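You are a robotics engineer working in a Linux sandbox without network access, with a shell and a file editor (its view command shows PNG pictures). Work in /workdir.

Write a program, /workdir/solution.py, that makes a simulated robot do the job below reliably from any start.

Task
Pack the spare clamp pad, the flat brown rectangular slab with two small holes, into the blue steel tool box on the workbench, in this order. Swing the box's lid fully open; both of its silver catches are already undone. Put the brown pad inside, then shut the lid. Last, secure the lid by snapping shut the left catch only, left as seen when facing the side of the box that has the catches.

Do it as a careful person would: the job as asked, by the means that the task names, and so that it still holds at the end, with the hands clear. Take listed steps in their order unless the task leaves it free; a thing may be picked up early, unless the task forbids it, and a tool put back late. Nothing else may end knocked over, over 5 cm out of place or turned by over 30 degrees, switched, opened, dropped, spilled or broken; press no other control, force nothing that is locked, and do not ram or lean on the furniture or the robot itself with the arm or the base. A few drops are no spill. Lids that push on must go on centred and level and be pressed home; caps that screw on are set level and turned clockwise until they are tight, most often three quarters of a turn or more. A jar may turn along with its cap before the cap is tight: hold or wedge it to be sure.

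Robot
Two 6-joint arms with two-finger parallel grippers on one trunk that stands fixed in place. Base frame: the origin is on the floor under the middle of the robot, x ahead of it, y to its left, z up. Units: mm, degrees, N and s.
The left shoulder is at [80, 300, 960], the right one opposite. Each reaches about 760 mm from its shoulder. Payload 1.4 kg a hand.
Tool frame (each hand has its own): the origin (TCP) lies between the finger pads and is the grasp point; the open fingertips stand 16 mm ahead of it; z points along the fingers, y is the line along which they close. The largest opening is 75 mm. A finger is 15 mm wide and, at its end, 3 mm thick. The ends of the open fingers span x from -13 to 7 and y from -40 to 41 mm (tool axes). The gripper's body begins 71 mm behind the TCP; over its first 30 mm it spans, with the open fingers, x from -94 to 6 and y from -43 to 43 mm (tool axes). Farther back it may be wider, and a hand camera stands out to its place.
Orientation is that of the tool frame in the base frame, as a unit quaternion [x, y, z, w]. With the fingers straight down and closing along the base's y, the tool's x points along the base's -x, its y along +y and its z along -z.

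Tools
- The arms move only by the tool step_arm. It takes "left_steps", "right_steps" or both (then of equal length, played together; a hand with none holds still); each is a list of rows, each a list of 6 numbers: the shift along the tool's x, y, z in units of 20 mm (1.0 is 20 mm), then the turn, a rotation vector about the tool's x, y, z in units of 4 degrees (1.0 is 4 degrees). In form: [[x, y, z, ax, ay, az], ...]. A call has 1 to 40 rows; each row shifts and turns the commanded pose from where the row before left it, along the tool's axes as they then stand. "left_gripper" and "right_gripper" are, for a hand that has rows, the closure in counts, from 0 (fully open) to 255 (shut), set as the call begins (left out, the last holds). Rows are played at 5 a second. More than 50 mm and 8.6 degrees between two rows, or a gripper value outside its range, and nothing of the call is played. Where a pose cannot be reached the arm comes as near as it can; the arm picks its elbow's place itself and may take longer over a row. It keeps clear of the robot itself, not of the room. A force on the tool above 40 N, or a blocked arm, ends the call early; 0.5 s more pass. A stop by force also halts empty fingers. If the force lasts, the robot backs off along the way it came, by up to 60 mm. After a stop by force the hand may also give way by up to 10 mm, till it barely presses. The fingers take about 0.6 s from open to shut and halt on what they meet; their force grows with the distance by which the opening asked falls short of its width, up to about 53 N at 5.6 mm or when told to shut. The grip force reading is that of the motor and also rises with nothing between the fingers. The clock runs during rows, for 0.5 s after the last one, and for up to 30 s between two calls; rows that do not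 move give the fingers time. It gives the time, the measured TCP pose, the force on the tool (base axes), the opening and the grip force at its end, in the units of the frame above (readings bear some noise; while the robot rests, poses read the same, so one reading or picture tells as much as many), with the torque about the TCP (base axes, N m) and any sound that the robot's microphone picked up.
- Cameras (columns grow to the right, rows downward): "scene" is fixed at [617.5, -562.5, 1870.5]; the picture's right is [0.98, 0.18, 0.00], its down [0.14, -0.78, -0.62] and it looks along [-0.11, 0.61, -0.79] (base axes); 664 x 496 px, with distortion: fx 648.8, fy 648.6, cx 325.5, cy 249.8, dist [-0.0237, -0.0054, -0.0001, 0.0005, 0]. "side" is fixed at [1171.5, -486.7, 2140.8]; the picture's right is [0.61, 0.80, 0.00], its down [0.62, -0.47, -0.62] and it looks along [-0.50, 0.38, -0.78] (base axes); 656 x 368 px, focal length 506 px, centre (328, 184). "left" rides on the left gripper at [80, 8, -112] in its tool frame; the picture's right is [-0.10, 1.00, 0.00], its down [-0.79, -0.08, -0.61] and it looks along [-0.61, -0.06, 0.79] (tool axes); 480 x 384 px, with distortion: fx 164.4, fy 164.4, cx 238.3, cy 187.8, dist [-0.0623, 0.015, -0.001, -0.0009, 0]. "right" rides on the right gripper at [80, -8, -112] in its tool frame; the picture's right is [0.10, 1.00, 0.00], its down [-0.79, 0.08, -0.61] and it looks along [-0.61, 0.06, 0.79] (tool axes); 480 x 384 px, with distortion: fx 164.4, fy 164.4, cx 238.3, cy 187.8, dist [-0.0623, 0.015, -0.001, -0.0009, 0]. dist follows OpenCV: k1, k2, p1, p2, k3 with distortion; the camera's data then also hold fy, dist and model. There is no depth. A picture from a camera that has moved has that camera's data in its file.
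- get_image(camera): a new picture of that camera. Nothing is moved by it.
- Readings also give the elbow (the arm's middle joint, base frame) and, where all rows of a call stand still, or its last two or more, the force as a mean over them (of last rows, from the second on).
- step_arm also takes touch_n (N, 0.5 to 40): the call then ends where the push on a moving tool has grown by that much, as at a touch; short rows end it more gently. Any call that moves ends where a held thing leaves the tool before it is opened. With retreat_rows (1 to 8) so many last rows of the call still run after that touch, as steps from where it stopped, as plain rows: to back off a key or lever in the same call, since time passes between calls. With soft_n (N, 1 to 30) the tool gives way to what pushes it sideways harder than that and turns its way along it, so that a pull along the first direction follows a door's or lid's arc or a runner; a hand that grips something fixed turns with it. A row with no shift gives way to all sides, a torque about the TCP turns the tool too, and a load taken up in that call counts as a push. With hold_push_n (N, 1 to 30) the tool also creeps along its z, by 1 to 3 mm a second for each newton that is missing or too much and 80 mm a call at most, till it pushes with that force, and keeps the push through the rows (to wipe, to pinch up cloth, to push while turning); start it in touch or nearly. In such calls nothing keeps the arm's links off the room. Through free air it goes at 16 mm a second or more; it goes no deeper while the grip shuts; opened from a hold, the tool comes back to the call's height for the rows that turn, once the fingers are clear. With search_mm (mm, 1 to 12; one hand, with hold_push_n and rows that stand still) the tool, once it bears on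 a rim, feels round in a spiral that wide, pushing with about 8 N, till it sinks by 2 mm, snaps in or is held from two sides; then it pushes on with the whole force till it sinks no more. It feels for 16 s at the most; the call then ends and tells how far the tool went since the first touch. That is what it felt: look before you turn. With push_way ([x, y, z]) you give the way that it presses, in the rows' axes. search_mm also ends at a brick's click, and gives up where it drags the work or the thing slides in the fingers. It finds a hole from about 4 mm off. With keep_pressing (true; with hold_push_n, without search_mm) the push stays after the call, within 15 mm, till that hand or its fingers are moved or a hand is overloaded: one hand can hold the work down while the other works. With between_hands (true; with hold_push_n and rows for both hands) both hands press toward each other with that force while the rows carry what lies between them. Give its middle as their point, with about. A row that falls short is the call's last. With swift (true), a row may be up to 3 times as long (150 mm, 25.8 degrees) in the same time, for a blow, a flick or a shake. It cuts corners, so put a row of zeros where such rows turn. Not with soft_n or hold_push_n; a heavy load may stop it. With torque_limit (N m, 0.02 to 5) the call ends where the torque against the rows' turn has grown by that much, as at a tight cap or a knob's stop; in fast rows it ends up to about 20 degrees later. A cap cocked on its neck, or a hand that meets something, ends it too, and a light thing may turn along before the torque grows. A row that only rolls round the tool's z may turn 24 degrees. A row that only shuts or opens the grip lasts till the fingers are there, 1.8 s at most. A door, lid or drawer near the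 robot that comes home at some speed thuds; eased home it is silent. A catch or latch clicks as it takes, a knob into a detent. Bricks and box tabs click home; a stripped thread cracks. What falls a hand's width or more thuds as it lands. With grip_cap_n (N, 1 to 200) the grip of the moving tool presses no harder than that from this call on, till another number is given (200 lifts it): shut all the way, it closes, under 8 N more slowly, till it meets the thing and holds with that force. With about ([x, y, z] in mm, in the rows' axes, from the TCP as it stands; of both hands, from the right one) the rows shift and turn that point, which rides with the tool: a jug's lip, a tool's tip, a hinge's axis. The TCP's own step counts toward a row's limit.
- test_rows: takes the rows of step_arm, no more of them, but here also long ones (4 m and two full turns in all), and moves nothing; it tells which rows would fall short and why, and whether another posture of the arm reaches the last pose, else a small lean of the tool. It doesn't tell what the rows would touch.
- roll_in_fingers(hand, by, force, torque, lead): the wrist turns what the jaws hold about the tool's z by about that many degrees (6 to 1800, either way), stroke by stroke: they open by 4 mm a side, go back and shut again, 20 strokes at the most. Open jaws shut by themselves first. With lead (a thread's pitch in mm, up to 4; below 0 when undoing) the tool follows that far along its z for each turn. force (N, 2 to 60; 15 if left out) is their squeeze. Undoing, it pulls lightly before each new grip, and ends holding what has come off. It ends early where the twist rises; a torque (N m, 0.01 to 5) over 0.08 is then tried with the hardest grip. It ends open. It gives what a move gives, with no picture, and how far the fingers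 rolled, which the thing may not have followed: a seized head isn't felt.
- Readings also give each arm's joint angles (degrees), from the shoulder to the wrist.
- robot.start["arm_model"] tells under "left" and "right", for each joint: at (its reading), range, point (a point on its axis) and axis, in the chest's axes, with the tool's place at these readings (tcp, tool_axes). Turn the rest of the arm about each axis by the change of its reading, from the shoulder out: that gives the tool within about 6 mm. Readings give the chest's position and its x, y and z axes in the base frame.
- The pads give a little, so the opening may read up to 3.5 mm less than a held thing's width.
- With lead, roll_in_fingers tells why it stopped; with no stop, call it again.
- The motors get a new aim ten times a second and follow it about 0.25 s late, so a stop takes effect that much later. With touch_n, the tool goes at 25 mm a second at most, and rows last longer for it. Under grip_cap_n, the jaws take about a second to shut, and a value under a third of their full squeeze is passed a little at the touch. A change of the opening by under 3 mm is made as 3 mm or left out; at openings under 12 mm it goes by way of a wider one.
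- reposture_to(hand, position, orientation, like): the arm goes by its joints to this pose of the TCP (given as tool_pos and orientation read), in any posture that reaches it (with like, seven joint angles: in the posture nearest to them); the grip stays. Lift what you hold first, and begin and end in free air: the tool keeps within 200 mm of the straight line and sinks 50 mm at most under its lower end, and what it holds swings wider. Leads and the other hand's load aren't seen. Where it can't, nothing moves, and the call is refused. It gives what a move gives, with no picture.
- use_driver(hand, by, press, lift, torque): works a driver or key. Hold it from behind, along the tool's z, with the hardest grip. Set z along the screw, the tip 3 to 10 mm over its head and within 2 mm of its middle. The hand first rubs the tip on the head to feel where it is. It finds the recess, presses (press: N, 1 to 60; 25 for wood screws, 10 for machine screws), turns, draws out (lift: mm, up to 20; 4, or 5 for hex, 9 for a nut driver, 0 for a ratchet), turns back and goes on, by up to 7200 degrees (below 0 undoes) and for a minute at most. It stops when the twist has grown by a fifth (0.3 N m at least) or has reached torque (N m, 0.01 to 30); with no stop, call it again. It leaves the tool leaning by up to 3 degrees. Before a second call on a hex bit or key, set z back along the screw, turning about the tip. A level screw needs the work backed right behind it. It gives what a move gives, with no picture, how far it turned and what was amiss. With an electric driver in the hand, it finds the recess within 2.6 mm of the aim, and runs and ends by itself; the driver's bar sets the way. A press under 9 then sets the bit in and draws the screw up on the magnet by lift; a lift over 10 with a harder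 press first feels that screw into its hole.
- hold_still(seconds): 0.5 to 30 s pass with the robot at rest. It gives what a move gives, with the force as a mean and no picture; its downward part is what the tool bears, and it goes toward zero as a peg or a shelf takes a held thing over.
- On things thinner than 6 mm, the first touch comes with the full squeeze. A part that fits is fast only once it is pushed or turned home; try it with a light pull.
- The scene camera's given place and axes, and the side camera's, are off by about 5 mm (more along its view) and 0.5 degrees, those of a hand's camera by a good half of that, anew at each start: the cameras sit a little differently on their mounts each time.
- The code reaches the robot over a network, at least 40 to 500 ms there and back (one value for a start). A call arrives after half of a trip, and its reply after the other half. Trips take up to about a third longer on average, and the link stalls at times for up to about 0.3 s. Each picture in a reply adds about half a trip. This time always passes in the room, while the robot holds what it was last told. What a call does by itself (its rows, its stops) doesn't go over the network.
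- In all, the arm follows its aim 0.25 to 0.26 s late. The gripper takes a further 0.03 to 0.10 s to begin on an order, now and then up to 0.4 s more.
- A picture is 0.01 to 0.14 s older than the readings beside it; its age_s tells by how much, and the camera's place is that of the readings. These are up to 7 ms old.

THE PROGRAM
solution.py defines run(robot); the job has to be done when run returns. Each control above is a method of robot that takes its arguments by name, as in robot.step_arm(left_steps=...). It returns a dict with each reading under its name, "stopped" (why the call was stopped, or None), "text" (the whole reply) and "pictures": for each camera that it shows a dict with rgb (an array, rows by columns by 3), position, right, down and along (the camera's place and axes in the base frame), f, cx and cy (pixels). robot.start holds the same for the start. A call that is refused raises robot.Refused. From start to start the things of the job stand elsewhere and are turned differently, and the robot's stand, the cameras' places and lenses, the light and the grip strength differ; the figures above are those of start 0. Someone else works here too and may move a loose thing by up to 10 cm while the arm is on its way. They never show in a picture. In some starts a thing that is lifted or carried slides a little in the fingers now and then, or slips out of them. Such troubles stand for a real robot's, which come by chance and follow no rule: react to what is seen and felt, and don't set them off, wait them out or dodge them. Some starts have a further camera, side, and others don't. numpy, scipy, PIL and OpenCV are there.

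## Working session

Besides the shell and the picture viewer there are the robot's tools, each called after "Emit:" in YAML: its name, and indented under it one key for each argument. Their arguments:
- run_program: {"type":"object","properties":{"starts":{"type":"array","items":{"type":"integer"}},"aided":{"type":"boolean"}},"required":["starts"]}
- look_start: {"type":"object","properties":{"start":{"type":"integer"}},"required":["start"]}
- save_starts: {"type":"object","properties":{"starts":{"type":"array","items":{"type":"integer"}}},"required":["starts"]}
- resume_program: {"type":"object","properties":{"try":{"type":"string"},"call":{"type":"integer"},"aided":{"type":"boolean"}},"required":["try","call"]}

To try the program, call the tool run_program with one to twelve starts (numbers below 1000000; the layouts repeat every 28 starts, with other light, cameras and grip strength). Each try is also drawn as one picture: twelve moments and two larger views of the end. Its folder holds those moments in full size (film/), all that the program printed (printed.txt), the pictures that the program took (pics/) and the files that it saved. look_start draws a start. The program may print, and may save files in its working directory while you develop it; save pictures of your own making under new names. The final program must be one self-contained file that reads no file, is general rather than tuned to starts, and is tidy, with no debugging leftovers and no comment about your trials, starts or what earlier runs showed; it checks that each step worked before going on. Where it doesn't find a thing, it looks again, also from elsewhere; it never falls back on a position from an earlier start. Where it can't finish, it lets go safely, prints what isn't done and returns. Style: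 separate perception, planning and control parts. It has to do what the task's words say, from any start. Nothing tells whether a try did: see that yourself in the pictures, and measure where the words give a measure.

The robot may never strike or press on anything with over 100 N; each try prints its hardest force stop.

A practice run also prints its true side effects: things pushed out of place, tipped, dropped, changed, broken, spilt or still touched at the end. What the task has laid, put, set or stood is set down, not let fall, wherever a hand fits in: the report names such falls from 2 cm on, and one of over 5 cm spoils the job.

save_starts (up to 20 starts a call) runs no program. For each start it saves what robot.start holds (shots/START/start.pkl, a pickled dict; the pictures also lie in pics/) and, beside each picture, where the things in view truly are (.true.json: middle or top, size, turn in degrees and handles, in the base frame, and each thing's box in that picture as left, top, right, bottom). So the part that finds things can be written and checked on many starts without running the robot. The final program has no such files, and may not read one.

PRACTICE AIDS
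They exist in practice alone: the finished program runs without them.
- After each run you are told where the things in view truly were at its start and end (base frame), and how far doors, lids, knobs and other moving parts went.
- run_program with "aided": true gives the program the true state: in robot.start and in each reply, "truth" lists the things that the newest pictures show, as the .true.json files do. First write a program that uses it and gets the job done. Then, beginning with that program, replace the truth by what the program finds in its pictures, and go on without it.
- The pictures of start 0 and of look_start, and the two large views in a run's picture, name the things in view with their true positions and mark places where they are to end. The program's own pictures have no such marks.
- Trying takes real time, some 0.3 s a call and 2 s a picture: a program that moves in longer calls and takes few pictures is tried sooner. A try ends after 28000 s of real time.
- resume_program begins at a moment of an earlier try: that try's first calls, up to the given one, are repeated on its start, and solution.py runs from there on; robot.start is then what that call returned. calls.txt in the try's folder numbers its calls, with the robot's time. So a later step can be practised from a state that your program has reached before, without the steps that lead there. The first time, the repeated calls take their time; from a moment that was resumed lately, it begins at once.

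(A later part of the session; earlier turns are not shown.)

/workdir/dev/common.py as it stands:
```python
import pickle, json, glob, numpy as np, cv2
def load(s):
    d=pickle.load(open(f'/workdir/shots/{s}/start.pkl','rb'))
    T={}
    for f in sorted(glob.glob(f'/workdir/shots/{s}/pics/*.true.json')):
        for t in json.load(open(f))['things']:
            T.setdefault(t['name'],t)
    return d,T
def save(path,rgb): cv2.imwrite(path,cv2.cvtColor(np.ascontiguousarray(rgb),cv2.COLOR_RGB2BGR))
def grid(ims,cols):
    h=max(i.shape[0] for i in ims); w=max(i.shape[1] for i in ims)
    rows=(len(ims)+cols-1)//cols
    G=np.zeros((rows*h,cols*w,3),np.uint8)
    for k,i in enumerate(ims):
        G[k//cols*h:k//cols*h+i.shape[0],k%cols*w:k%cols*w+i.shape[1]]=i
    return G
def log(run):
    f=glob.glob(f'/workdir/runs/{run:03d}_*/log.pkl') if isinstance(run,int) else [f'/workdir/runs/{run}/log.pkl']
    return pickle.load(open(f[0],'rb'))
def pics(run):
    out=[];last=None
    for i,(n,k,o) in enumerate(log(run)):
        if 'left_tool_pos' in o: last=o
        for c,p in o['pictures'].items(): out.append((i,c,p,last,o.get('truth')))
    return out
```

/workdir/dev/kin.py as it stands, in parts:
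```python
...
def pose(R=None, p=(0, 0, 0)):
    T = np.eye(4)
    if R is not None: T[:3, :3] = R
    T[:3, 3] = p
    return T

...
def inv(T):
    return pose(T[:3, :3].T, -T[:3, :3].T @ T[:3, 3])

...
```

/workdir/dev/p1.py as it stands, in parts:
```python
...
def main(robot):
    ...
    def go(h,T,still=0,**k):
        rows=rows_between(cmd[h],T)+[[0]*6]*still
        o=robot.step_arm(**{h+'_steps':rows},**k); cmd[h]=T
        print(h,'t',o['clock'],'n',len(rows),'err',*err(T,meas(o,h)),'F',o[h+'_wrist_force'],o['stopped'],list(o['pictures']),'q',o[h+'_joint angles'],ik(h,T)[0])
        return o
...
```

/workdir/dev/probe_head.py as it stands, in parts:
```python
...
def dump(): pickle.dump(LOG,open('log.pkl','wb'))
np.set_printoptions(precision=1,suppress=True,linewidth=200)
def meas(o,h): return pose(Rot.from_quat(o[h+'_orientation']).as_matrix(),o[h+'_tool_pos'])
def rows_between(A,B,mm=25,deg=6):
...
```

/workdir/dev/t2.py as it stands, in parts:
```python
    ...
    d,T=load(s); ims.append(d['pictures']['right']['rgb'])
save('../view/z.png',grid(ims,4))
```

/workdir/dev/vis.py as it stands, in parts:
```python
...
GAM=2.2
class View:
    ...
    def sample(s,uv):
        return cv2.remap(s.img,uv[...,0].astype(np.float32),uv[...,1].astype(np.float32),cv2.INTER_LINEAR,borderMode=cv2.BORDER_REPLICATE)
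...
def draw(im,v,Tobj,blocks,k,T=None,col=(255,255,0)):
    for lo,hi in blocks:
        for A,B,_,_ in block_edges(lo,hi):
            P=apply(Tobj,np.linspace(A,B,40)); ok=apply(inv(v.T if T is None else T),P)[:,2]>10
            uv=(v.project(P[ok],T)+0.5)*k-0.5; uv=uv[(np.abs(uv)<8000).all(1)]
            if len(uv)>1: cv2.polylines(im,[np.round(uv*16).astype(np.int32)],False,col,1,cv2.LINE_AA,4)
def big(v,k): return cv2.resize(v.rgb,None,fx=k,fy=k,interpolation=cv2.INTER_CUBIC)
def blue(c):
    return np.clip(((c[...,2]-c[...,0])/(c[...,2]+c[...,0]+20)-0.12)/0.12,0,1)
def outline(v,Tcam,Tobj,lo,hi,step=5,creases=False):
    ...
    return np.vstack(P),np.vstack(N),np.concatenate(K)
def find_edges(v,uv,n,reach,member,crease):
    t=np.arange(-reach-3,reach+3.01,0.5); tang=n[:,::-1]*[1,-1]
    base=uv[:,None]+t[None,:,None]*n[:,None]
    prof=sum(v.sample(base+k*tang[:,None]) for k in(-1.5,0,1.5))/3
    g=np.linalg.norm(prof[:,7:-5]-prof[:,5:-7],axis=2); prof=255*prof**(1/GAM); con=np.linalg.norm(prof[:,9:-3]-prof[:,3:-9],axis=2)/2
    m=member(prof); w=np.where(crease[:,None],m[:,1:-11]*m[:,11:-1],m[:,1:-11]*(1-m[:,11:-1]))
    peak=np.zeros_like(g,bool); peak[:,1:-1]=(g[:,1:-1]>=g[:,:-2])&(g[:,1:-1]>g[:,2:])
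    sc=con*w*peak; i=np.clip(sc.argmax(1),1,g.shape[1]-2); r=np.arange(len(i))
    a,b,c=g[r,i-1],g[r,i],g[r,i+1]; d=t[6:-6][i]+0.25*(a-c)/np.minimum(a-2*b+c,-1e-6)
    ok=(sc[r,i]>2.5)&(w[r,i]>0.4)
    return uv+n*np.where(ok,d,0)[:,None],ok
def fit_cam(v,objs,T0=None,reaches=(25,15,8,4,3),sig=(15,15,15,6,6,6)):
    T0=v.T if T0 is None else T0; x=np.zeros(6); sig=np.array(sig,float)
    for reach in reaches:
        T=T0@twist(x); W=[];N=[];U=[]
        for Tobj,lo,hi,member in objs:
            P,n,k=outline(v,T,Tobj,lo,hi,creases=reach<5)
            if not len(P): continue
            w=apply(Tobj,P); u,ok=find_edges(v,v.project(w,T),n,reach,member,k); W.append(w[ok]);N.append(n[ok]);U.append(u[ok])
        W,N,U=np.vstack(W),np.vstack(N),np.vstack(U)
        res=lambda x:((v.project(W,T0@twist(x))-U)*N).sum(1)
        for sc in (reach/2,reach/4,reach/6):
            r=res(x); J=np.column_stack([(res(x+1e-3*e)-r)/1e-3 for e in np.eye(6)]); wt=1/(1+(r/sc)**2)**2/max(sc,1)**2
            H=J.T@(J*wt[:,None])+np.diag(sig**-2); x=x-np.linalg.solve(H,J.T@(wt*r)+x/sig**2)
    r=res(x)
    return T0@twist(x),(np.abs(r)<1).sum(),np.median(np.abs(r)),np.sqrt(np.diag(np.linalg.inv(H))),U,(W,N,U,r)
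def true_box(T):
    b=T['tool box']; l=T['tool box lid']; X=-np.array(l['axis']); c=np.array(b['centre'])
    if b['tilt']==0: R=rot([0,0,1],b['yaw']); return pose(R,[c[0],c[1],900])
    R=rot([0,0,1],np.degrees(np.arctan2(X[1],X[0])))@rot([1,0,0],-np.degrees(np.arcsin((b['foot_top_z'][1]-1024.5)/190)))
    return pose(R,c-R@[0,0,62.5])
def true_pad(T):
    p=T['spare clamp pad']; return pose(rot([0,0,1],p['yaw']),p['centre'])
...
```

```bash
cd /workdir; ls runs; cat runs/004*/printed.txt
```

```text
003_start0
004_start0
004_start3
004_start7
left t 2.1 n 7 err [ 2.5 -1.2 -1.7] [-0.1 -0.2  0.1] F [6.0, 0.2, 2.0] None 75.0 []
left t 4.3 n 7 err [-1.8 -0.9 -6.9] [-0.5  1.6  0.1] F [-1.3, -1.0, -3.1] None 75.0 []
right t 6.5 n 7 err [-2.1 -0.2 -3.2] [-0.   0.9 -0. ] F [0.0, -0.9, -1.6] None 75.0 []
right t 8.7 n 7 err [-1.9  0.5 -3.8] [ 0.3  1.5 -0.1] F [1.2, -0.4, -0.5] None 75.0 []
left t 12.2 n 11 err [-4.2  0.9 -0.5] [-0.2  0.6 -0.4] F [-4.9, 0.2, -3.6] None 75.0 []
left t 16.0 n 13 err [ 1.2 -1.   5.2] [-0.2 -1.2  0.2] F [1.3, -0.1, 1.4] None 75.0 []
left t 17.8 n 5 err [ 1.1 -1.   5. ] [-0.2 -1.2  0.2] F [0.2, 1.1, 1.2] None 75.0 []
left t 20.2 n 5 err [ 0.1 -0.9  4.1] [-0.1 -0.8  0.2] F [-2.0, 0.7, 0.3] None 37.1 []
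left t 23.1 n 5 err [-0.2 -0.8  3.1] [-0.2 -0.7  0.3] F [-3.1, -1.0, -1.1] None 0.0 []
left t 25.6 n 5 err [-1.3 -0.6  2.3] [-0.1 -0.2  0.2] F [-2.7, 0.3, -1.0] None 75.0 []
left t 28.0 n 6 err [ 1.3 -2.  -1.2] [-0.   0.7  0.4] F [0.8, 0.4, -0.3] None 75.0 []
left t 30.8 n 10 err [ 2.1  2.5 -0.1] [0.1 0.1 0.7] F [1.7, 1.8, 2.3] None 75.0 []
left t 32.9 n 5 err [-0.5 -0.3 -0.6] [-0.8 -0.2  0.2] F [-0.9, -0.5, -3.0] None 75.0 []
left t 35.7 n 8 err [-0.8 -1.8  3.6] [ 0.3 -0.6 -0.2] F [-0.9, 0.7, 3.3] None 75.0 []
left t 38.3 n 7 err [ 0.1 -0.7  1.1] [-0.7 -0.2  0.1] F [-0.5, 1.4, -2.4] None 75.0 []
left t 41.1 n 8 err [-1.2  0.3  1.3] [-0.2  0.2  0.2] F [0.9, -1.3, 2.1] None 75.0 []
left t 44.7 n 12 err [-1.3 -1.5 -0.5] [ 0.3 -0.2 -0.2] F [-3.9, -7.0, -3.7] None 75.0 []
left t 48.8 n 13 err [0.2 0.3 0.5] [-0.4  0.8  0.1] F [2.1, -0.3, 4.2] None 75.0 []
left t 52.0 n 10 err [0.5 0.4 0.4] [-0.   0.5  0.2] F [1.0, 0.8, 3.1] None 75.0 []
left t 57.9 n 23 err [-0.5 -0.8  3.7] [ 0.5 -0.4  0. ] F [-0.6, 1.9, 3.9] None 75.0 []
left t 59.6 n 2 err [-0.3  0.1 -4.8] [-0.1  0.5  0.1] F [1.0, -1.4, -3.5] None 75.0 []
left t 61.0 n 3 err [-0.   0.1  4.1] [ 0.4 -0.5 -0. ] F [-1.4, 0.6, 2.5] None 75.0 []
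left t 62.6 n 2 err [ 1.  -0.1  3.6] [ 0.4 -0.7 -0.2] F [-0.6, 0.6, 1.8] None 75.0 []
left t 64.0 n 3 err [-0.3  0.1 -3.3] [-0.2  0.5  0.1] F [2.0, -1.1, -2.3] None 75.0 []
left t 65.6 n 2 err [-0.8 -0.5 -0.9] [0.  0.2 0.1] F [-1.4, -3.8, -0.5] None 75.0 []
left t 67.0 n 3 err [0.2 1.7 0.8] [-0.1  0.1 -0.1] F [2.0, 2.6, 0.6] None 75.0 []
left t 68.6 n 2 err [-0.2  2.   0.9] [-0.   0.1 -0. ] F [2.3, 1.9, -0.5] None 75.0 []
left t 70.1 n 3 err [-1.  -0.8 -0.7] [-0.   0.1  0.1] F [-1.8, -2.8, -1.2] None 75.0 []
left t 73.6 n 11 err [-0.4  0.7 -0.5] [-0.2 -0.2  0.2] F [-5.3, -1.0, -6.9] None 75.0 []
right t 76.5 n 11 err [-3.5 -1.2  0.8] [-0.1  0.2 -0.1] F [-2.1, 0.6, -0.4] None 75.0 []
right t 80.3 n 13 err [ 1.  -0.1  3.6] [ 0.2 -0.7 -0.3] F [1.6, -1.2, 2.1] None 75.0 []
right t 82.1 n 5 err [1.  0.  3.5] [ 0.2 -0.6 -0.3] F [1.8, 0.0, 1.7] None 75.0 []
right t 84.7 n 5 err [ 0.3 -0.5  2.7] [ 0.4 -0.5 -0.2] F [2.1, -0.5, 1.7] None 37.1 []
right t 87.2 n 5 err [ 0.2 -0.6  2.6] [ 0.4 -0.5 -0.2] F [0.0, -0.1, 0.7] None 0.0 []
right t 89.9 n 5 err [ 0.2 -0.4  2.5] [ 0.3 -0.5 -0.1] F [0.9, -0.9, 1.1] None 74.9 []
right t 92.3 n 6 err [0.5 1.1 0. ] [-0.   0.5 -0.3] F [1.0, 0.7, 0.5] None 74.9 []
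right t 95.9 n 14 err [ 2.5 -2.  -1.2] [-0.1  0.2 -0.6] F [1.5, -1.0, 0.2] None 74.9 []
right t 101.4 n 21 err [ 0.4 -0.1  0.5] [ 0.2 -0.3  0.1] F [-2.7, -0.8, -3.5] None 74.9 []
right t 104.2 n 8 err [0.3 0.1 0.3] [-0.2 -0.  -0.4] F [-1.2, 3.0, -3.2] None 74.9 []
right t 106.9 n 8 err [-3.1  0.6 -1.1] [-0.5  0.5 -0.5] F [-4.1, 3.4, -2.1] None 74.9 []
right t 110.6 n 12 err [ 1.6 -0.6 -0. ] [ 0.2  0.3 -0.3] F [1.7, -0.8, 1.2] None 74.9 []
right t 113.2 n 7 err [ 0.1 -0.9 -0.7] [ 0.2 -0.3  0.1] F [-0.9, -1.1, -3.1] None 74.9 []
right t 115.7 n 6 err [-0.5  0.   0.8] [ 0.1  0.  -0.3] F [-2.3, -0.5, -3.4] None 74.9 []
right t 118.5 n 8 err [-0.2 -0.7  0.1] [-0.   0.4 -0.1] F [1.9, -0.1, 2.2] None 74.9 []
right t 120.9 n 6 err [-0.6 -1.3  0.2] [ 0.   0.  -0.4] F [-1.9, 0.6, -3.1] None 74.9 []
right t 122.5 n 2 err [-0.7 -0.2  0.5] [ 0.  -0.1 -0.4] F [-3.7, -2.1, -6.9] None 74.9 []
right t 123.9 n 3 err [ 2.2  0.4 -0.2] [-0.2  0.6 -0.4] F [2.7, 1.3, 3.5] None 74.9 []
right t 125.5 n 2 err [1.7 1.2 1.3] [-0.2  0.5 -0.3] F [4.1, 1.6, 6.1] None 74.9 []
right t 126.9 n 3 err [0.2 0.2 1.2] [-0.  -0.  -0.3] F [-2.3, -0.8, -4.9] None 74.9 []
right t 128.6 n 2 err [-2.4 -1.9 -0.1] [-0.3  0.5 -0.1] F [-0.4, -0.7, 0.3] None 74.9 []
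right t 130.1 n 3 err [2.8 2.1 2.8] [ 0.1 -0.2 -0.5] F [1.8, 2.2, 1.8] None 74.9 []
right t 131.7 n 2 err [3.3 1.1 2.7] [-0.  -0.3 -0.5] F [3.5, 2.3, 3.4] None 74.9 []
right t 133.1 n 3 err [-2.9 -2.5 -0.5] [-0.3  0.6 -0.2] F [-0.3, -0.5, -2.0] None 74.9 []
right t 136.8 n 12 err [-4.7  1.  -2. ] [ 0.3  0.8 -0.1] F [-1.8, 1.1, -3.4] None 74.9 []
left t 2.0 n 7 err [-0.9 -0.4 -3.4] [ 0.   0.7 -0.2] F [-0.7, -0.1, -4.3] None 74.9 []
left t 4.0 n 7 err [-2.1  1.  -5.9] [-0.3  1.5  0.1] F [-2.4, -1.9, -5.3] None 74.9 []
right t 5.9 n 7 err [-0.4 -0.4 -3.9] [0.1 0.8 0.1] F [1.8, -0.2, -2.0] None 74.9 []
right t 7.9 n 7 err [-2.  -1.1 -7.9] [ 0.4  1.5 -0.1] F [0.5, 0.5, -1.8] None 74.9 []
left t 10.8 n 11 err [-3.7  1.9 -3. ] [ 0.2  0.6 -0.4] F [-4.6, 0.2, -3.6] None 74.9 []
left t 14.1 n 13 err [0.7 1.3 4.6] [-0.1 -1.2  0.2] F [0.9, -0.1, 0.7] None 74.9 []
left t 15.7 n 5 err [0.7 1.3 4.5] [-0.1 -1.1  0.2] F [-0.5, 0.2, 0.8] None 74.9 []
left t 17.6 n 5 err [-0.1  1.1  3.5] [-0.1 -0.8  0.1] F [0.4, 0.0, 1.7] None 37.0 []
left t 19.5 n 5 err [-1.7  1.1  2.5] [-0.1 -0.3  0.1] F [-4.1, 0.0, -1.3] None 0.0 []
left t 21.6 n 5 err [-0.6  1.2  1.9] [-0.2 -0.5  0.1] F [0.1, 0.7, 0.0] None 74.9 []
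left t 23.5 n 6 err [ 0.9  1.2 -0.9] [-0.   0.4  0.5] F [-1.2, -1.9, -1.4] None 74.9 []
left t 26.1 n 10 err [1.5 3.  1.4] [0.4 0.1 0.6] F [1.2, 2.0, 2.2] None 74.9 []
left t 27.8 n 5 err [-1.2 -0.4 -1.2] [-0.3  0.2  0.2] F [-1.4, -0.3, -3.2] None 74.9 []
left t 30.1 n 8 err [ 1.  -0.6  1.8] [ 0.5 -0.5 -0.2] F [0.0, -0.2, 0.8] None 74.9 []
left t 32.1 n 7 err [ 0.8 -0.6 -2.2] [-0.4  0.1 -0.2] F [-0.5, 0.0, -4.1] None 74.9 []
left t 34.5 n 8 err [0.6 1.1 0.8] [-0.1  0.4  0.2] F [0.2, 0.2, 0.5] None 74.9 []
left t 37.5 n 12 err [-3.1 -0.8 -0.9] [ 0.6 -0.2  0. ] F [-1.9, -4.1, -2.2] None 74.9 []
left t 40.8 n 13 err [-1.   1.7  0.1] [-0.3  0.5  0. ] F [1.2, 0.3, 1.6] None 74.9 []
left t 43.5 n 10 err [-0.9  0.2  0.2] [-0.2  0.5  0.2] F [-0.1, -0.5, 2.2] None 74.9 []
left t 48.8 n 23 err [-0.3  0.1  2.3] [ 0.7 -0.2  0.1] F [0.2, -0.7, 1.5] None 74.9 []
left t 49.9 n 2 err [ 0.5  0.2 -5.5] [0.2 0.5 0.1] F [0.6, -2.3, -3.1] None 74.9 []
left t 51.1 n 3 err [0.7 0.2 2.4] [ 0.5 -0.   0.2] F [-0.8, -0.1, 1.5] None 74.9 []
left t 52.2 n 2 err [1.5 0.9 2.7] [ 0.5 -0.3  0.2] F [0.6, 1.3, 3.1] None 74.9 []
left t 53.4 n 3 err [ 1.2  0.9 -5.1] [0.1 0.5 0.2] F [1.0, -1.4, -2.2] None 74.9 []
left t 54.5 n 2 err [-0.5 -0.1 -2.7] [0.2 0.4 0.2] F [-2.0, -6.0, -2.5] None 74.9 []
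left t 55.6 n 3 err [1.1 1.  0.5] [ 0.2  0.  -0.3] F [0.6, 3.2, 0.9] None 74.9 []
left t 56.8 n 2 err [ 0.5  1.5 -0.4] [ 0.3  0.1 -0.3] F [1.1, 2.4, 1.4] None 74.9 []
left t 57.9 n 3 err [-0.7 -0.3 -2.9] [0.2 0.3 0.2] F [-1.8, -4.0, -1.9] None 74.9 []
left t 60.9 n 11 err [-0.6  1.  -0.7] [-0.4 -0.1  0.1] F [1.1, 1.1, 1.1] None 74.9 []
right t 63.7 n 11 err [-1.9  0.1 -1.4] [-0.1  0.8  0.2] F [-4.8, 0.4, -3.4] None 74.9 []
right t 67.0 n 13 err [2.1 0.9 4.5] [ 0.2 -0.6 -0.1] F [-0.1, -1.0, 1.4] None 74.9 []
right t 68.6 n 5 err [2.1 1.  4.4] [ 0.2 -0.6 -0.1] F [0.8, -0.9, 1.6] None 74.9 []
right t 70.5 n 5 err [1.9 0.7 4.1] [ 0.  -0.5 -0.1] F [1.1, -0.1, 1.6] None 37.0 []
right t 72.4 n 5 err [1.5 0.6 3.7] [ 0.1 -0.4 -0.1] F [0.6, -0.3, 1.5] None 0.0 []
right t 74.5 n 5 err [1.4 0.2 3.6] [ 0.1 -0.4 -0.1] F [-0.3, -0.4, 1.3] None 74.9 []
right t 76.3 n 6 err [ 0.8 -0.2  0. ] [-0.   0.5 -0.3] F [3.1, -0.9, 4.0] None 74.9 []
right t 79.7 n 14 err [ 2.  -3.5 -2.9] [-0.1  0.4 -0.5] F [0.3, -0.6, -2.0] None 74.9 []
right t 84.6 n 21 err [-0.2 -1.  -0.9] [ 0.1  0.1 -0. ] F [-0.8, -0.8, -1.9] None 74.9 []
right t 86.9 n 8 err [ 0.7 -0.7  0.6] [-0.1  0.5 -0.2] F [-1.1, 1.3, -3.2] None 74.9 []
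right t 89.2 n 8 err [-3.4 -0.1  0.3] [-0.1  0.8 -0.4] F [-4.3, 3.9, -1.6] None 74.9 []
right t 92.3 n 12 err [-0.3  0.3  2.7] [0.2 0.6 0. ] F [2.3, -0.6, 2.2] None 74.9 []
right t 94.4 n 7 err [-0.6 -1.5 -1.3] [ 0.  -0.1  0.1] F [-0.6, -2.0, -3.3] None 74.9 []
right t 96.3 n 6 err [-0.5 -0.5 -0. ] [ 0.4  0.1 -0.5] F [-2.4, 0.6, -2.3] None 74.9 []
right t 98.6 n 8 err [ 1.  -1.   1.4] [-0.2  0.5 -0.1] F [3.9, 0.0, 3.0] None 74.9 []
right t 100.5 n 6 err [-0.4  0.4  0.2] [ 0.4 -0.  -0.4] F [-2.5, 0.9, -1.9] None 74.9 []
right t 101.5 n 2 err [ 0.3 -1.   0.2] [ 0.4 -0.  -0.4] F [-4.6, -0.9, -6.7] None 74.9 []
right t 102.7 n 3 err [ 1.3  0.7 -0.1] [ 0.1  0.7 -0.3] F [1.8, 1.1, 3.6] None 74.9 []
right t 103.8 n 2 err [1.4 0.7 0.6] [ 0.1  0.5 -0.4] F [3.0, 1.4, 4.9] None 74.9 []
right t 105.0 n 3 err [-0.3  0.1  0.3] [ 0.4 -0.2 -0.3] F [-1.9, -1.4, -3.2] None 74.9 []
right t 106.1 n 2 err [-2.2 -2.5 -2.7] [-0.1  0.5  0.1] F [-2.5, -1.4, -4.8] None 74.9 []
right t 107.3 n 3 err [3.4 1.4 1.8] [ 0.5 -0.3 -0.4] F [1.5, 0.9, 3.1] None 74.9 []
right t 108.4 n 2 err [3.3 1.2 1.8] [ 0.4 -0.2 -0.4] F [1.5, 1.9, 3.5] None 74.9 []
right t 109.5 n 3 err [-1.9 -2.6 -2.7] [-0.   0.6  0.1] F [-1.3, -1.6, -3.3] None 74.9 []
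right t 112.7 n 12 err [-3.9  0.4 -1.9] [ 0.2  0.7 -0.3] F [-2.8, 2.4, -4.7] None 74.9 []
left t 2.0 n 7 err [ 1.9  0.2 -3.3] [ 0.1  0.5 -0. ] F [1.0, 0.5, -2.0] None 75.1 []
left t 4.0 n 7 err [ 0.  -0.5 -4.1] [0.  1.4 0.3] F [2.0, 0.3, -0.5] None 75.1 []
right t 5.9 n 7 err [-1.2  0.7 -2.8] [-0.   0.7  0. ] F [1.4, -0.3, -0.8] None 75.1 []
right t 8.1 n 7 err [-0.6  0.2 -5.1] [ 0.3  1.5 -0. ] F [-3.0, 1.1, -6.1] None 75.1 []
left t 11.0 n 11 err [-3.8 -0.2 -2. ] [-0.1  0.7 -0.3] F [-3.8, -0.5, -3.5] None 75.1 []
left t 14.3 n 13 err [1.2 0.3 4.3] [-0.1 -0.8  0.3] F [-2.7, -0.3, -0.6] None 75.1 []
left t 15.9 n 5 err [1.2 0.3 4.3] [-0.1 -0.8  0.3] F [-2.6, -0.4, -0.1] None 75.1 []
left t 17.8 n 5 err [0.7 0.1 3.9] [-0.1 -0.6  0.2] F [-2.7, 0.6, -0.6] None 37.0 []
left t 19.7 n 5 err [0.4 0.3 4.1] [-0.2 -0.6  0.2] F [-1.9, -0.2, -0.4] None 0.0 []
left t 21.7 n 5 err [-0.7  0.4  2.5] [-0.1 -0.2  0.2] F [-5.0, -0.6, -2.1] None 74.5 []
left t 23.6 n 6 err [ 1.6  0.6 -1.4] [0.1 0.7 0.3] F [0.9, 0.1, 1.1] None 74.5 []
left t 26.2 n 10 err [2.2 1.7 1.2] [0.5 0.3 0.4] F [2.4, 1.7, 2.5] None 74.5 []
left t 27.9 n 5 err [-0.9 -1.1 -0.1] [-0.4  0.   0. ] F [-2.2, -0.7, -2.7] None 74.5 []
left t 30.2 n 8 err [ 0.5 -2.3  3.6] [ 0.4 -0.1 -0.2] F [2.6, 1.5, 3.2] None 74.5 []
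left t 32.3 n 7 err [-0.1 -0.3 -0.4] [-0.3  0.1  0. ] F [-1.6, -0.3, -2.7] None 74.5 []
left t 34.6 n 8 err [ 1.3 -0.6  1.5] [0.1 0.8 0.2] F [2.1, -0.8, 1.1] None 74.5 []
left t 37.7 n 12 err [-0.3 -2.3  0.5] [ 0.9  0.1 -0.2] F [-2.7, -3.8, -1.6] None 74.5 []
left t 41.0 n 13 err [ 0.9 -0.6  2.1] [-0.3  0.7  0.1] F [2.4, 0.9, 1.9] None 74.5 []
left t 43.7 n 10 err [ 1.3 -0.9  0.1] [-0.1  0.7  0.4] F [0.4, 0.8, 1.7] None 74.5 []
left t 49.0 n 23 err [ 0.8 -0.4  2.6] [ 0.5 -0.4  0.3] F [-0.6, -0.1, 2.3] None 74.5 []
left t 50.0 n 2 err [ 1.9  1.2 -3. ] [0.  0.5 0.4] F [1.1, -1.1, -3.4] None 74.5 []
left t 51.2 n 3 err [ 0.9 -0.1  3.3] [ 0.3 -0.3  0.2] F [-1.7, 1.4, 2.3] None 74.5 []
left t 52.3 n 2 err [1.6 0.6 3.2] [ 0.3 -0.3  0.2] F [-1.6, 1.1, 1.6] None 74.5 []
left t 53.5 n 3 err [ 1.6  0.6 -2.8] [-0.   0.3  0.3] F [1.0, 0.2, -1.3] None 74.5 []
left t 54.6 n 2 err [ 0.3 -0.8 -2.3] [0.1 0.2 0.4] F [-1.6, -4.2, -1.6] None 74.5 []
left t 55.8 n 3 err [1.  1.7 0.9] [-0.1  0.1 -0.1] F [1.7, 3.1, 0.6] None 74.5 []
left t 56.9 n 2 err [0.3 0.7 0.7] [-0.   0.1 -0. ] F [2.9, 2.7, 1.0] None 74.5 []
left t 58.0 n 3 err [-1.  -0.9 -2.1] [0.1 0.2 0.3] F [-2.2, -1.9, -1.3] None 74.5 []
left t 60.9 n 11 err [0.9 0.  0.5] [-0.4  0.   0.1] F [-3.1, -2.0, -5.7] None 74.5 []
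right t 63.7 n 11 err [ 0.3  0.  -0.4] [-0.3  0.1  0.1] F [0.5, -0.7, 1.0] None 75.1 []
right t 67.0 n 13 err [0.2 1.2 5.6] [ 0.4 -1.1 -0.2] F [-1.6, 0.7, -0.3] None 75.1 []
right t 68.6 n 5 err [0.1 1.2 5.5] [ 0.2 -1.  -0.2] F [-2.3, 0.2, 0.2] None 75.1 []
right t 70.5 n 5 err [0.  0.7 5.3] [ 0.2 -0.8 -0.2] F [-2.6, -0.4, -0.7] None 37.0 []
right t 72.6 n 5 err [0.  0.8 5.3] [ 0.  -1.  -0.2] F [-1.4, -0.5, 0.5] None 0.0 []
right t 74.7 n 5 err [-0.6  0.5  4.2] [ 0.1 -0.7 -0.1] F [-1.3, 0.3, 0.0] None 74.8 []
right t 76.6 n 6 err [1.9 0.3 0.5] [-0.2  0.6 -0.2] F [4.4, -1.0, 4.9] None 74.8 []
right t 80.0 n 14 err [ 2.1 -2.4 -1.5] [-0.   0.2 -0.7] F [1.0, -0.2, -0.5] None 74.8 []
right t 84.9 n 21 err [-0.6 -0.5 -0.4] [-0.1 -0.1  0.3] F [-1.9, -1.6, -3.2] None 74.8 []
right t 87.2 n 8 err [-0.   1.6  0.7] [-0.1  0.  -0.4] F [-1.6, 3.1, -3.1] None 74.8 []
right t 89.5 n 8 err [-3.8  0.2  0.1] [-0.5  0.7 -0.5] F [-4.2, 3.3, -3.5] None 74.8 []
right t 92.6 n 12 err [1.3 0.5 0.9] [ 0.1  0.7 -0.1] F [2.1, -1.7, 1.6] None 74.8 []
right t 94.7 n 7 err [-0.2  1.1 -1.1] [-0.2 -0.1  0.2] F [-0.9, -1.8, -3.1] None 74.8 []
right t 96.6 n 6 err [ 0.4  2.7 -1.4] [ 0.   0.2 -0.5] F [-1.3, 0.0, -4.2] None 74.8 []
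right t 98.8 n 8 err [-0.2  1.1  1.3] [-0.4  0.3  0. ] F [1.7, -0.5, 2.2] None 74.8 []
right t 100.7 n 6 err [-1.8  1.4  0.4] [-0.1 -0.4 -0.6] F [-1.8, -1.8, -3.8] None 74.8 []
right t 101.8 n 2 err [-0.2  1.1  0.7] [-0.  -0.4 -0.4] F [-3.0, -0.7, -6.6] None 74.8 []
right t 103.1 n 3 err [ 0.7  1.9 -0.3] [-0.3  0.3 -0.4] F [0.8, 2.4, 0.8] None 74.8 []
right t 104.2 n 2 err [ 0.8  2.4 -0.4] [-0.3  0.3 -0.4] F [3.5, 2.5, 3.9] None 74.8 []
right t 105.4 n 3 err [ 0.3  0.3 -0.5] [-0.1 -0.3 -0.4] F [-2.7, 0.1, -2.2] None 74.8 []
right t 106.5 n 2 err [-2.3 -2.5 -2.3] [-0.2  0.4  0. ] F [-1.7, -2.8, -2.4] None 74.8 []
right t 107.7 n 3 err [2.9 1.6 1.8] [ 0.1 -0.3 -0.6] F [0.9, 1.7, 1.3] None 74.8 []
right t 108.8 n 2 err [3.8 0.7 2.6] [ 0.  -0.5 -0.5] F [2.1, 2.4, 3.2] None 74.8 []
right t 110.0 n 3 err [-2.3 -1.3 -2. ] [-0.3  0.5 -0.1] F [-1.4, -1.5, -2.7] None 74.8 []
right t 113.1 n 12 err [-3.6  1.5 -0.5] [ 0.2  0.5 -0.3] F [-1.5, 2.7, -2.7] None 74.8 []
```

```bash
cd /workdir/dev; python3 - <<'E'
s=open('vis.py').read()
a=s.index('def find_edges'); b=s.index('def fit_cam')
s=s[:a]+'''def brown(c):
    r,g,b=c[...,0],c[...,1],c[...,2]
    return np.clip(((r-b)/(r+b+20)-0.04)/0.06,0,1)*np.clip((150-r)/20,0,1)
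def find_edges(v,uv,n,reach,member,crease):
    t=np.arange(-reach-5,reach+5.01,0.5); tang=n[:,::-1]*[1,-1]
    base=uv[:,None]+t[None,:,None]*n[:,None]
    lin=sum(v.sample(base+k*tang[:,None]) for k in(-1.5,0,1.5))/3; prof=255*lin**(1/GAM)
    at=lambda a,k:a[:,10+k:a.shape[1]-10+k]
    g=np.linalg.norm(at(lin,1)-at(lin,-1),axis=2); con=np.linalg.norm(at(prof,3)-at(prof,-3),axis=2)/2
    m=member(prof); ins=np.maximum(at(m,-6),at(m,-10)); out=at(m,7); w=ins*np.where(crease[:,None],out,1-out)
    peak=np.zeros_like(g,bool); peak[:,1:-1]=(g[:,1:-1]>=g[:,:-2])&(g[:,1:-1]>g[:,2:])
    sc=con*w*peak; i=np.clip(sc.argmax(1),1,g.shape[1]-2); r=np.arange(len(i))
    a,b,c=g[r,i-1],g[r,i],g[r,i+1]; d=t[10:-10][i]+0.25*(a-c)/np.minimum(a-2*b+c,-1e-9)
    ok=(sc[r,i]>4)&(w[r,i]>0.4)
    return uv+n*np.where(ok,d,0)[:,None],ok
'''+s[b:]
s=s.replace("-0.12)/0.12,0,1)","-0.08)/0.10,0,1)")
open('vis.py','w').write(s)
E
cat > t1.py <<'E'
from common import *; from vis import *
import vis,sys
np.set_printoptions(precision=1,suppress=True,linewidth=200)
ims=[];D=[]
for s in [0,3,7]:
  d,T=load(s); B=true_box(T); Pd=true_pad(T)
  for i,c,p,l,t in pics(f'004_start{s}'):
    if c in('left','right') and i>0:
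        v=View(p)
        try:
            T1=fit_cam(v,[(B,[-190,-95,0],[190,95,155],blue)],reaches=(25,15,8))[0]
            Tc,n,med,sd,U,_=fit_cam(v,[(B,[-190,-95,0],[190,95,155],blue)]+([(Pd,*PAD,brown)] if c=='right' else []),T1,reaches=(8,5,4,3,3))
        except Exception as e: continue
        M=pose(Rot.from_quat(l[c+'_orientation']).as_matrix(),l[c+'_tool_pos']); Mt=Tc@inv(v.T)@M
        if sd[:3].max()>3: continue
        D.append((s,i,c,M,v.T,Tc,l,_,p))
        if s==0 : print(s,i,c,n,round(med,2),Mt[:3,3]-M[:3,3],(inv(M)@Mt)[:3,3],np.degrees(Rot.from_matrix(M[:3,:3].T@Mt[:3,:3]).as_rotvec()),sd[:3],l[c+'_joint angles'])
        im=big(v,1); draw(im,v,B,[([-190,-95,0],[190,95,155])],1,Tc); draw(im,v,Pd,[PAD],1,Tc)
        for u in U: cv2.circle(im,tuple((u).round().astype(int)),1,(0,255,0),-1)
        cv2.putText(im,f'{s} {i}',(5,25),0,0.7,(255,255,0),2)
        if s==0: ims.append(im)
save('../view/z.png',grid(ims[:16],4)); pickle.dump(D,open('calib.pkl','wb'))
E
python3 t1.py
```

```text
0 10 left 118 0.1 [-5.1  0.1  5.4] [ 4.5  0.1 -5.9] [ 2.2  2.8 -3.5] [0.8 0.6 0.7] [-4.3, 28.0, 0.0, 63.0, 82.8, 89.3, -4.1]
0 12 left 127 0.1 [-5.1 -0.1  5.4] [ 4.6 -0.1 -5.9] [ 2.3  2.8 -3.4] [0.8 0.6 0.6] [-4.3, 28.0, 0.0, 63.2, 82.8, 89.5, -4.0]
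0 14 left 130 0.12 [-4.5 -0.   5.5] [ 4.  -0.  -5.9] [ 2.2  2.8 -3.3] [0.8 0.6 0.6] [-4.3, 28.1, 0.0, 63.3, 82.9, 89.4, -4.0]
0 16 left 122 0.09 [-4.5 -0.2  5.7] [ 4.  -0.2 -6. ] [ 2.2  2.8 -3.3] [0.8 0.6 0.6] [-4.3, 28.3, 0.0, 63.3, 83.2, 89.5, -4.1]
0 19 left 101 0.12 [-5.6  6.  -9.2] [10.1  4.  -5.8] [ 1.6  1.4 -5.6] [1.3 1.5 1.3] [-14.3, -31.2, 0.0, 131.1, 13.2, 37.4, -2.1]
0 21 left 99 0.1 [-7.4  7.  -2.3] [ 7.3  0.2 -7.4] [ 2.2  0.6 -5.5] [1.6 1.5 1.3] [-7.1, -19.5, 0.0, 104.3, 57.3, 39.0, -25.5]
0 23 left 82 0.09 [-4.7  2.8 -6.1] [ 5.9  3.7 -4.3] [ 1.3  1.7 -5.9] [1.5 1.5 1.3] [-22.4, -19.6, 0.0, 133.8, -3.2, 29.9, 19.9]
0 25 left 96 0.11 [-8.8  5.5 -7.5] [10.8  3.5 -5.9] [ 1.4  2.4 -4.8] [2.1 1.3 1.3] [-0.4, -25.1, 0.0, 96.8, 49.5, 59.1, 3.1]
0 27 left 103 0.1 [ -6.2   7.3 -10.9] [13.  -2.6 -5.7] [ 2.6  0.6 -5.4] [1.1 1.5 1.3] [-2.3, -34.2, 0.0, 130.0, 21.2, 42.2, -32.6]
0 29 left 117 0.18 [-1.   4.2  6.3] [-3.6 -2.9 -6.1] [ 2.3  0.4 -5.7] [1.7 1.6 1.2] [-27.9, 17.2, 0.0, 79.4, 73.6, 21.0, -23.7]
0 31 left 119 0.11 [-9.2 10.7 -6.3] [13.8 -3.5 -6.1] [ 2.9  0.4 -4.6] [1.5 1.4 1.3] [7.7, -13.4, 0.0, 87.1, 66.4, 61.6, -45.2]
0 33 left 114 0.09 [ -3.9  12.1 -14.9] [ 12.7 -14.6  -2.7] [ 3.1 -1.1 -4.1] [1.5 1.6 1.5] [19.9, -38.4, 0.0, 114.4, 41.1, 75.7, -79.2]
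0 35 left 83 0.09 [-2.5  4.6 -3. ] [ 0.7  4.  -4.5] [ 1.3  1.8 -5.9] [2.1 1.5 1.6] [-26.9, -21.9, 0.0, 140.3, -4.1, 21.3, 35.0]
0 38 left 81 0.1 [-2.9  5.1 -3.4] [ 0.8  4.5 -5.1] [ 1.3  1.7 -5.9] [2.2 1.6 1.6] [-27.0, -21.7, 0.0, 140.2, -4.4, 21.2, 35.2]
0 41 left 83 0.06 [-3.   4.  -3.3] [ 1.3  3.9 -4.4] [ 1.2  1.7 -6.1] [2.1 1.6 1.6] [-27.1, -21.0, 0.0, 141.2, -5.2, 21.2, 35.4]
0 44 left 83 0.11 [-2.4  5.8 -3.2] [-0.1  4.8 -5.2] [ 1.2  1.5 -6.1] [2.2 1.5 1.6] [-27.4, -20.9, 0.0, 140.4, -4.4, 20.7, 35.1]
0 47 left 84 0.08 [-2.5  3.9 -2.9] [ 0.9  3.6 -4. ] [ 1.2  1.8 -6. ] [2.1 1.5 1.6] [-27.0, -21.7, 0.0, 141.3, -5.1, 21.3, 35.6]
0 53 right 127 0.12 [-0.2 -0.5 -1.6] [ 0.3 -0.5  1.6] [ 1.9 -0.2 -1.7] [1.4 0.8 1.1] [-4.4, 28.6, 0.0, 62.6, 83.2, 89.3, -4.2]
0 55 right 149 0.12 [ 0.2 -0.2 -1.4] [-0.1 -0.2  1.5] [ 1.9 -0.1 -1.8] [1.3 0.8 1. ] [-4.5, 28.6, 0.0, 62.7, 83.2, 89.3, -4.1]
0 57 right 156 0.11 [ 0.1  0.2 -1.5] [0.1 0.2 1.5] [ 1.9 -0.2 -1.8] [1.4 0.8 1.1] [-4.5, 28.6, 0.0, 62.7, 83.2, 89.3, -4.1]
0 59 right 121 0.15 [ 0.  -0.1 -1.3] [ 0.1 -0.1  1.3] [ 2.  -0.2 -1.8] [1.6 0.9 1.2] [-4.4, 28.6, 0.0, 62.8, 83.2, 89.3, -4.3]
0 62 right 140 0.09 [-0.1 -0.9 -1.2] [1.5 0.3 0.1] [ 0.9  1.9 -1.8] [1.9 2.1 1.2] [-3.0, -25.8, 0.0, 102.4, 59.4, 50.4, -64.9]
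0 64 right 129 0.09 [ 2.3 -0.9 -3.1] [-1.7 -2.1  3. ] [ 0.7 -1.8 -2.1] [1.5 1.4 1.1] [13.4, -11.1, 0.0, 85.7, 57.0, 71.3, 60.9]
0 66 right 134 0.12 [-0.6  2.5 -3.7] [ 3.  -1.   3.3] [ 1.9 -0.4 -2. ] [2.4 1.8 1.4] [-11.1, -7.5, 0.0, 78.0, 72.9, 35.2, 6.5]
0 68 right 162 0.16 [ 0.2  3.6 -5.2] [ 3.2 -1.7  5.2] [ 1.7  0.6 -1.9] [1.4 1.2 0.8] [-14.2, 19.9, 0.0, 74.7, 63.2, 26.3, -16.5]
0 70 right 84 0.1 [ 2.7  1.4 -1.4] [ 1.1 -1.2  3. ] [ 1.7  0.9 -1.7] [1.1 1.7 1.8] [6.1, -29.8, 0.0, 131.1, 9.5, 41.6, -32.1]
0 72 right 131 0.1 [0.8 0.3 0.2] [-0.5 -0.3  0.7] [ 1.9  0.2 -2.2] [1.6 1.4 1.1] [39.4, -28.1, 0.0, 113.8, 35.3, 102.4, -11.7]
0 74 right 98 0.14 [ 0.7  1.8 -1.4] [0.2 0.7 2.2] [ 1.5  0.9 -2. ] [1.4 1.4 1.4] [22.3, -21.8, 0.0, 95.3, 46.3, 65.6, -33.0]
0 76 right 136 0.15 [ 2.   0.4 -1.1] [ 0.3 -0.8  2.1] [ 1.9 -0.4 -2.1] [1.1 1.3 1.1] [26.9, -33.1, 0.0, 131.8, 9.8, 83.3, 10.2]
0 78 right 126 0.1 [ 0.5  0.9 -1.9] [0.8 0.1 1.9] [ 1.8 -0.5 -2.2] [1.6 1.3 1. ] [24.9, -10.6, 0.0, 86.9, 56.5, 80.5, 8.1]
0 81 right 124 0.11 [ 0.7  1.3 -1.6] [0.4 0.5 2.1] [ 1.9 -0.4 -2.2] [1.7 1.4 1. ] [25.0, -9.3, 0.0, 85.4, 57.5, 80.6, 8.1]
0 84 right 124 0.09 [ 1.1  0.5 -1.4] [ 0.2 -0.3  1.8] [ 1.9 -0.5 -2.1] [1.8 1.4 1. ] [25.1, -10.2, 0.0, 86.3, 56.8, 80.6, 8.1]
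0 87 right 124 0.09 [ 0.9  1.  -1.8] [0.5 0.1 2.2] [ 1.7 -0.5 -2.2] [1.7 1.3 1. ] [25.2, -9.5, 0.0, 85.5, 56.8, 80.8, 8.3]
0 90 right 123 0.1 [ 1.5 -0.  -1.6] [ 0.1 -1.   1.9] [ 2.  -0.5 -2. ] [1.9 1.4 1. ] [24.8, -10.5, 0.0, 86.5, 57.7, 80.2, 7.8]
```

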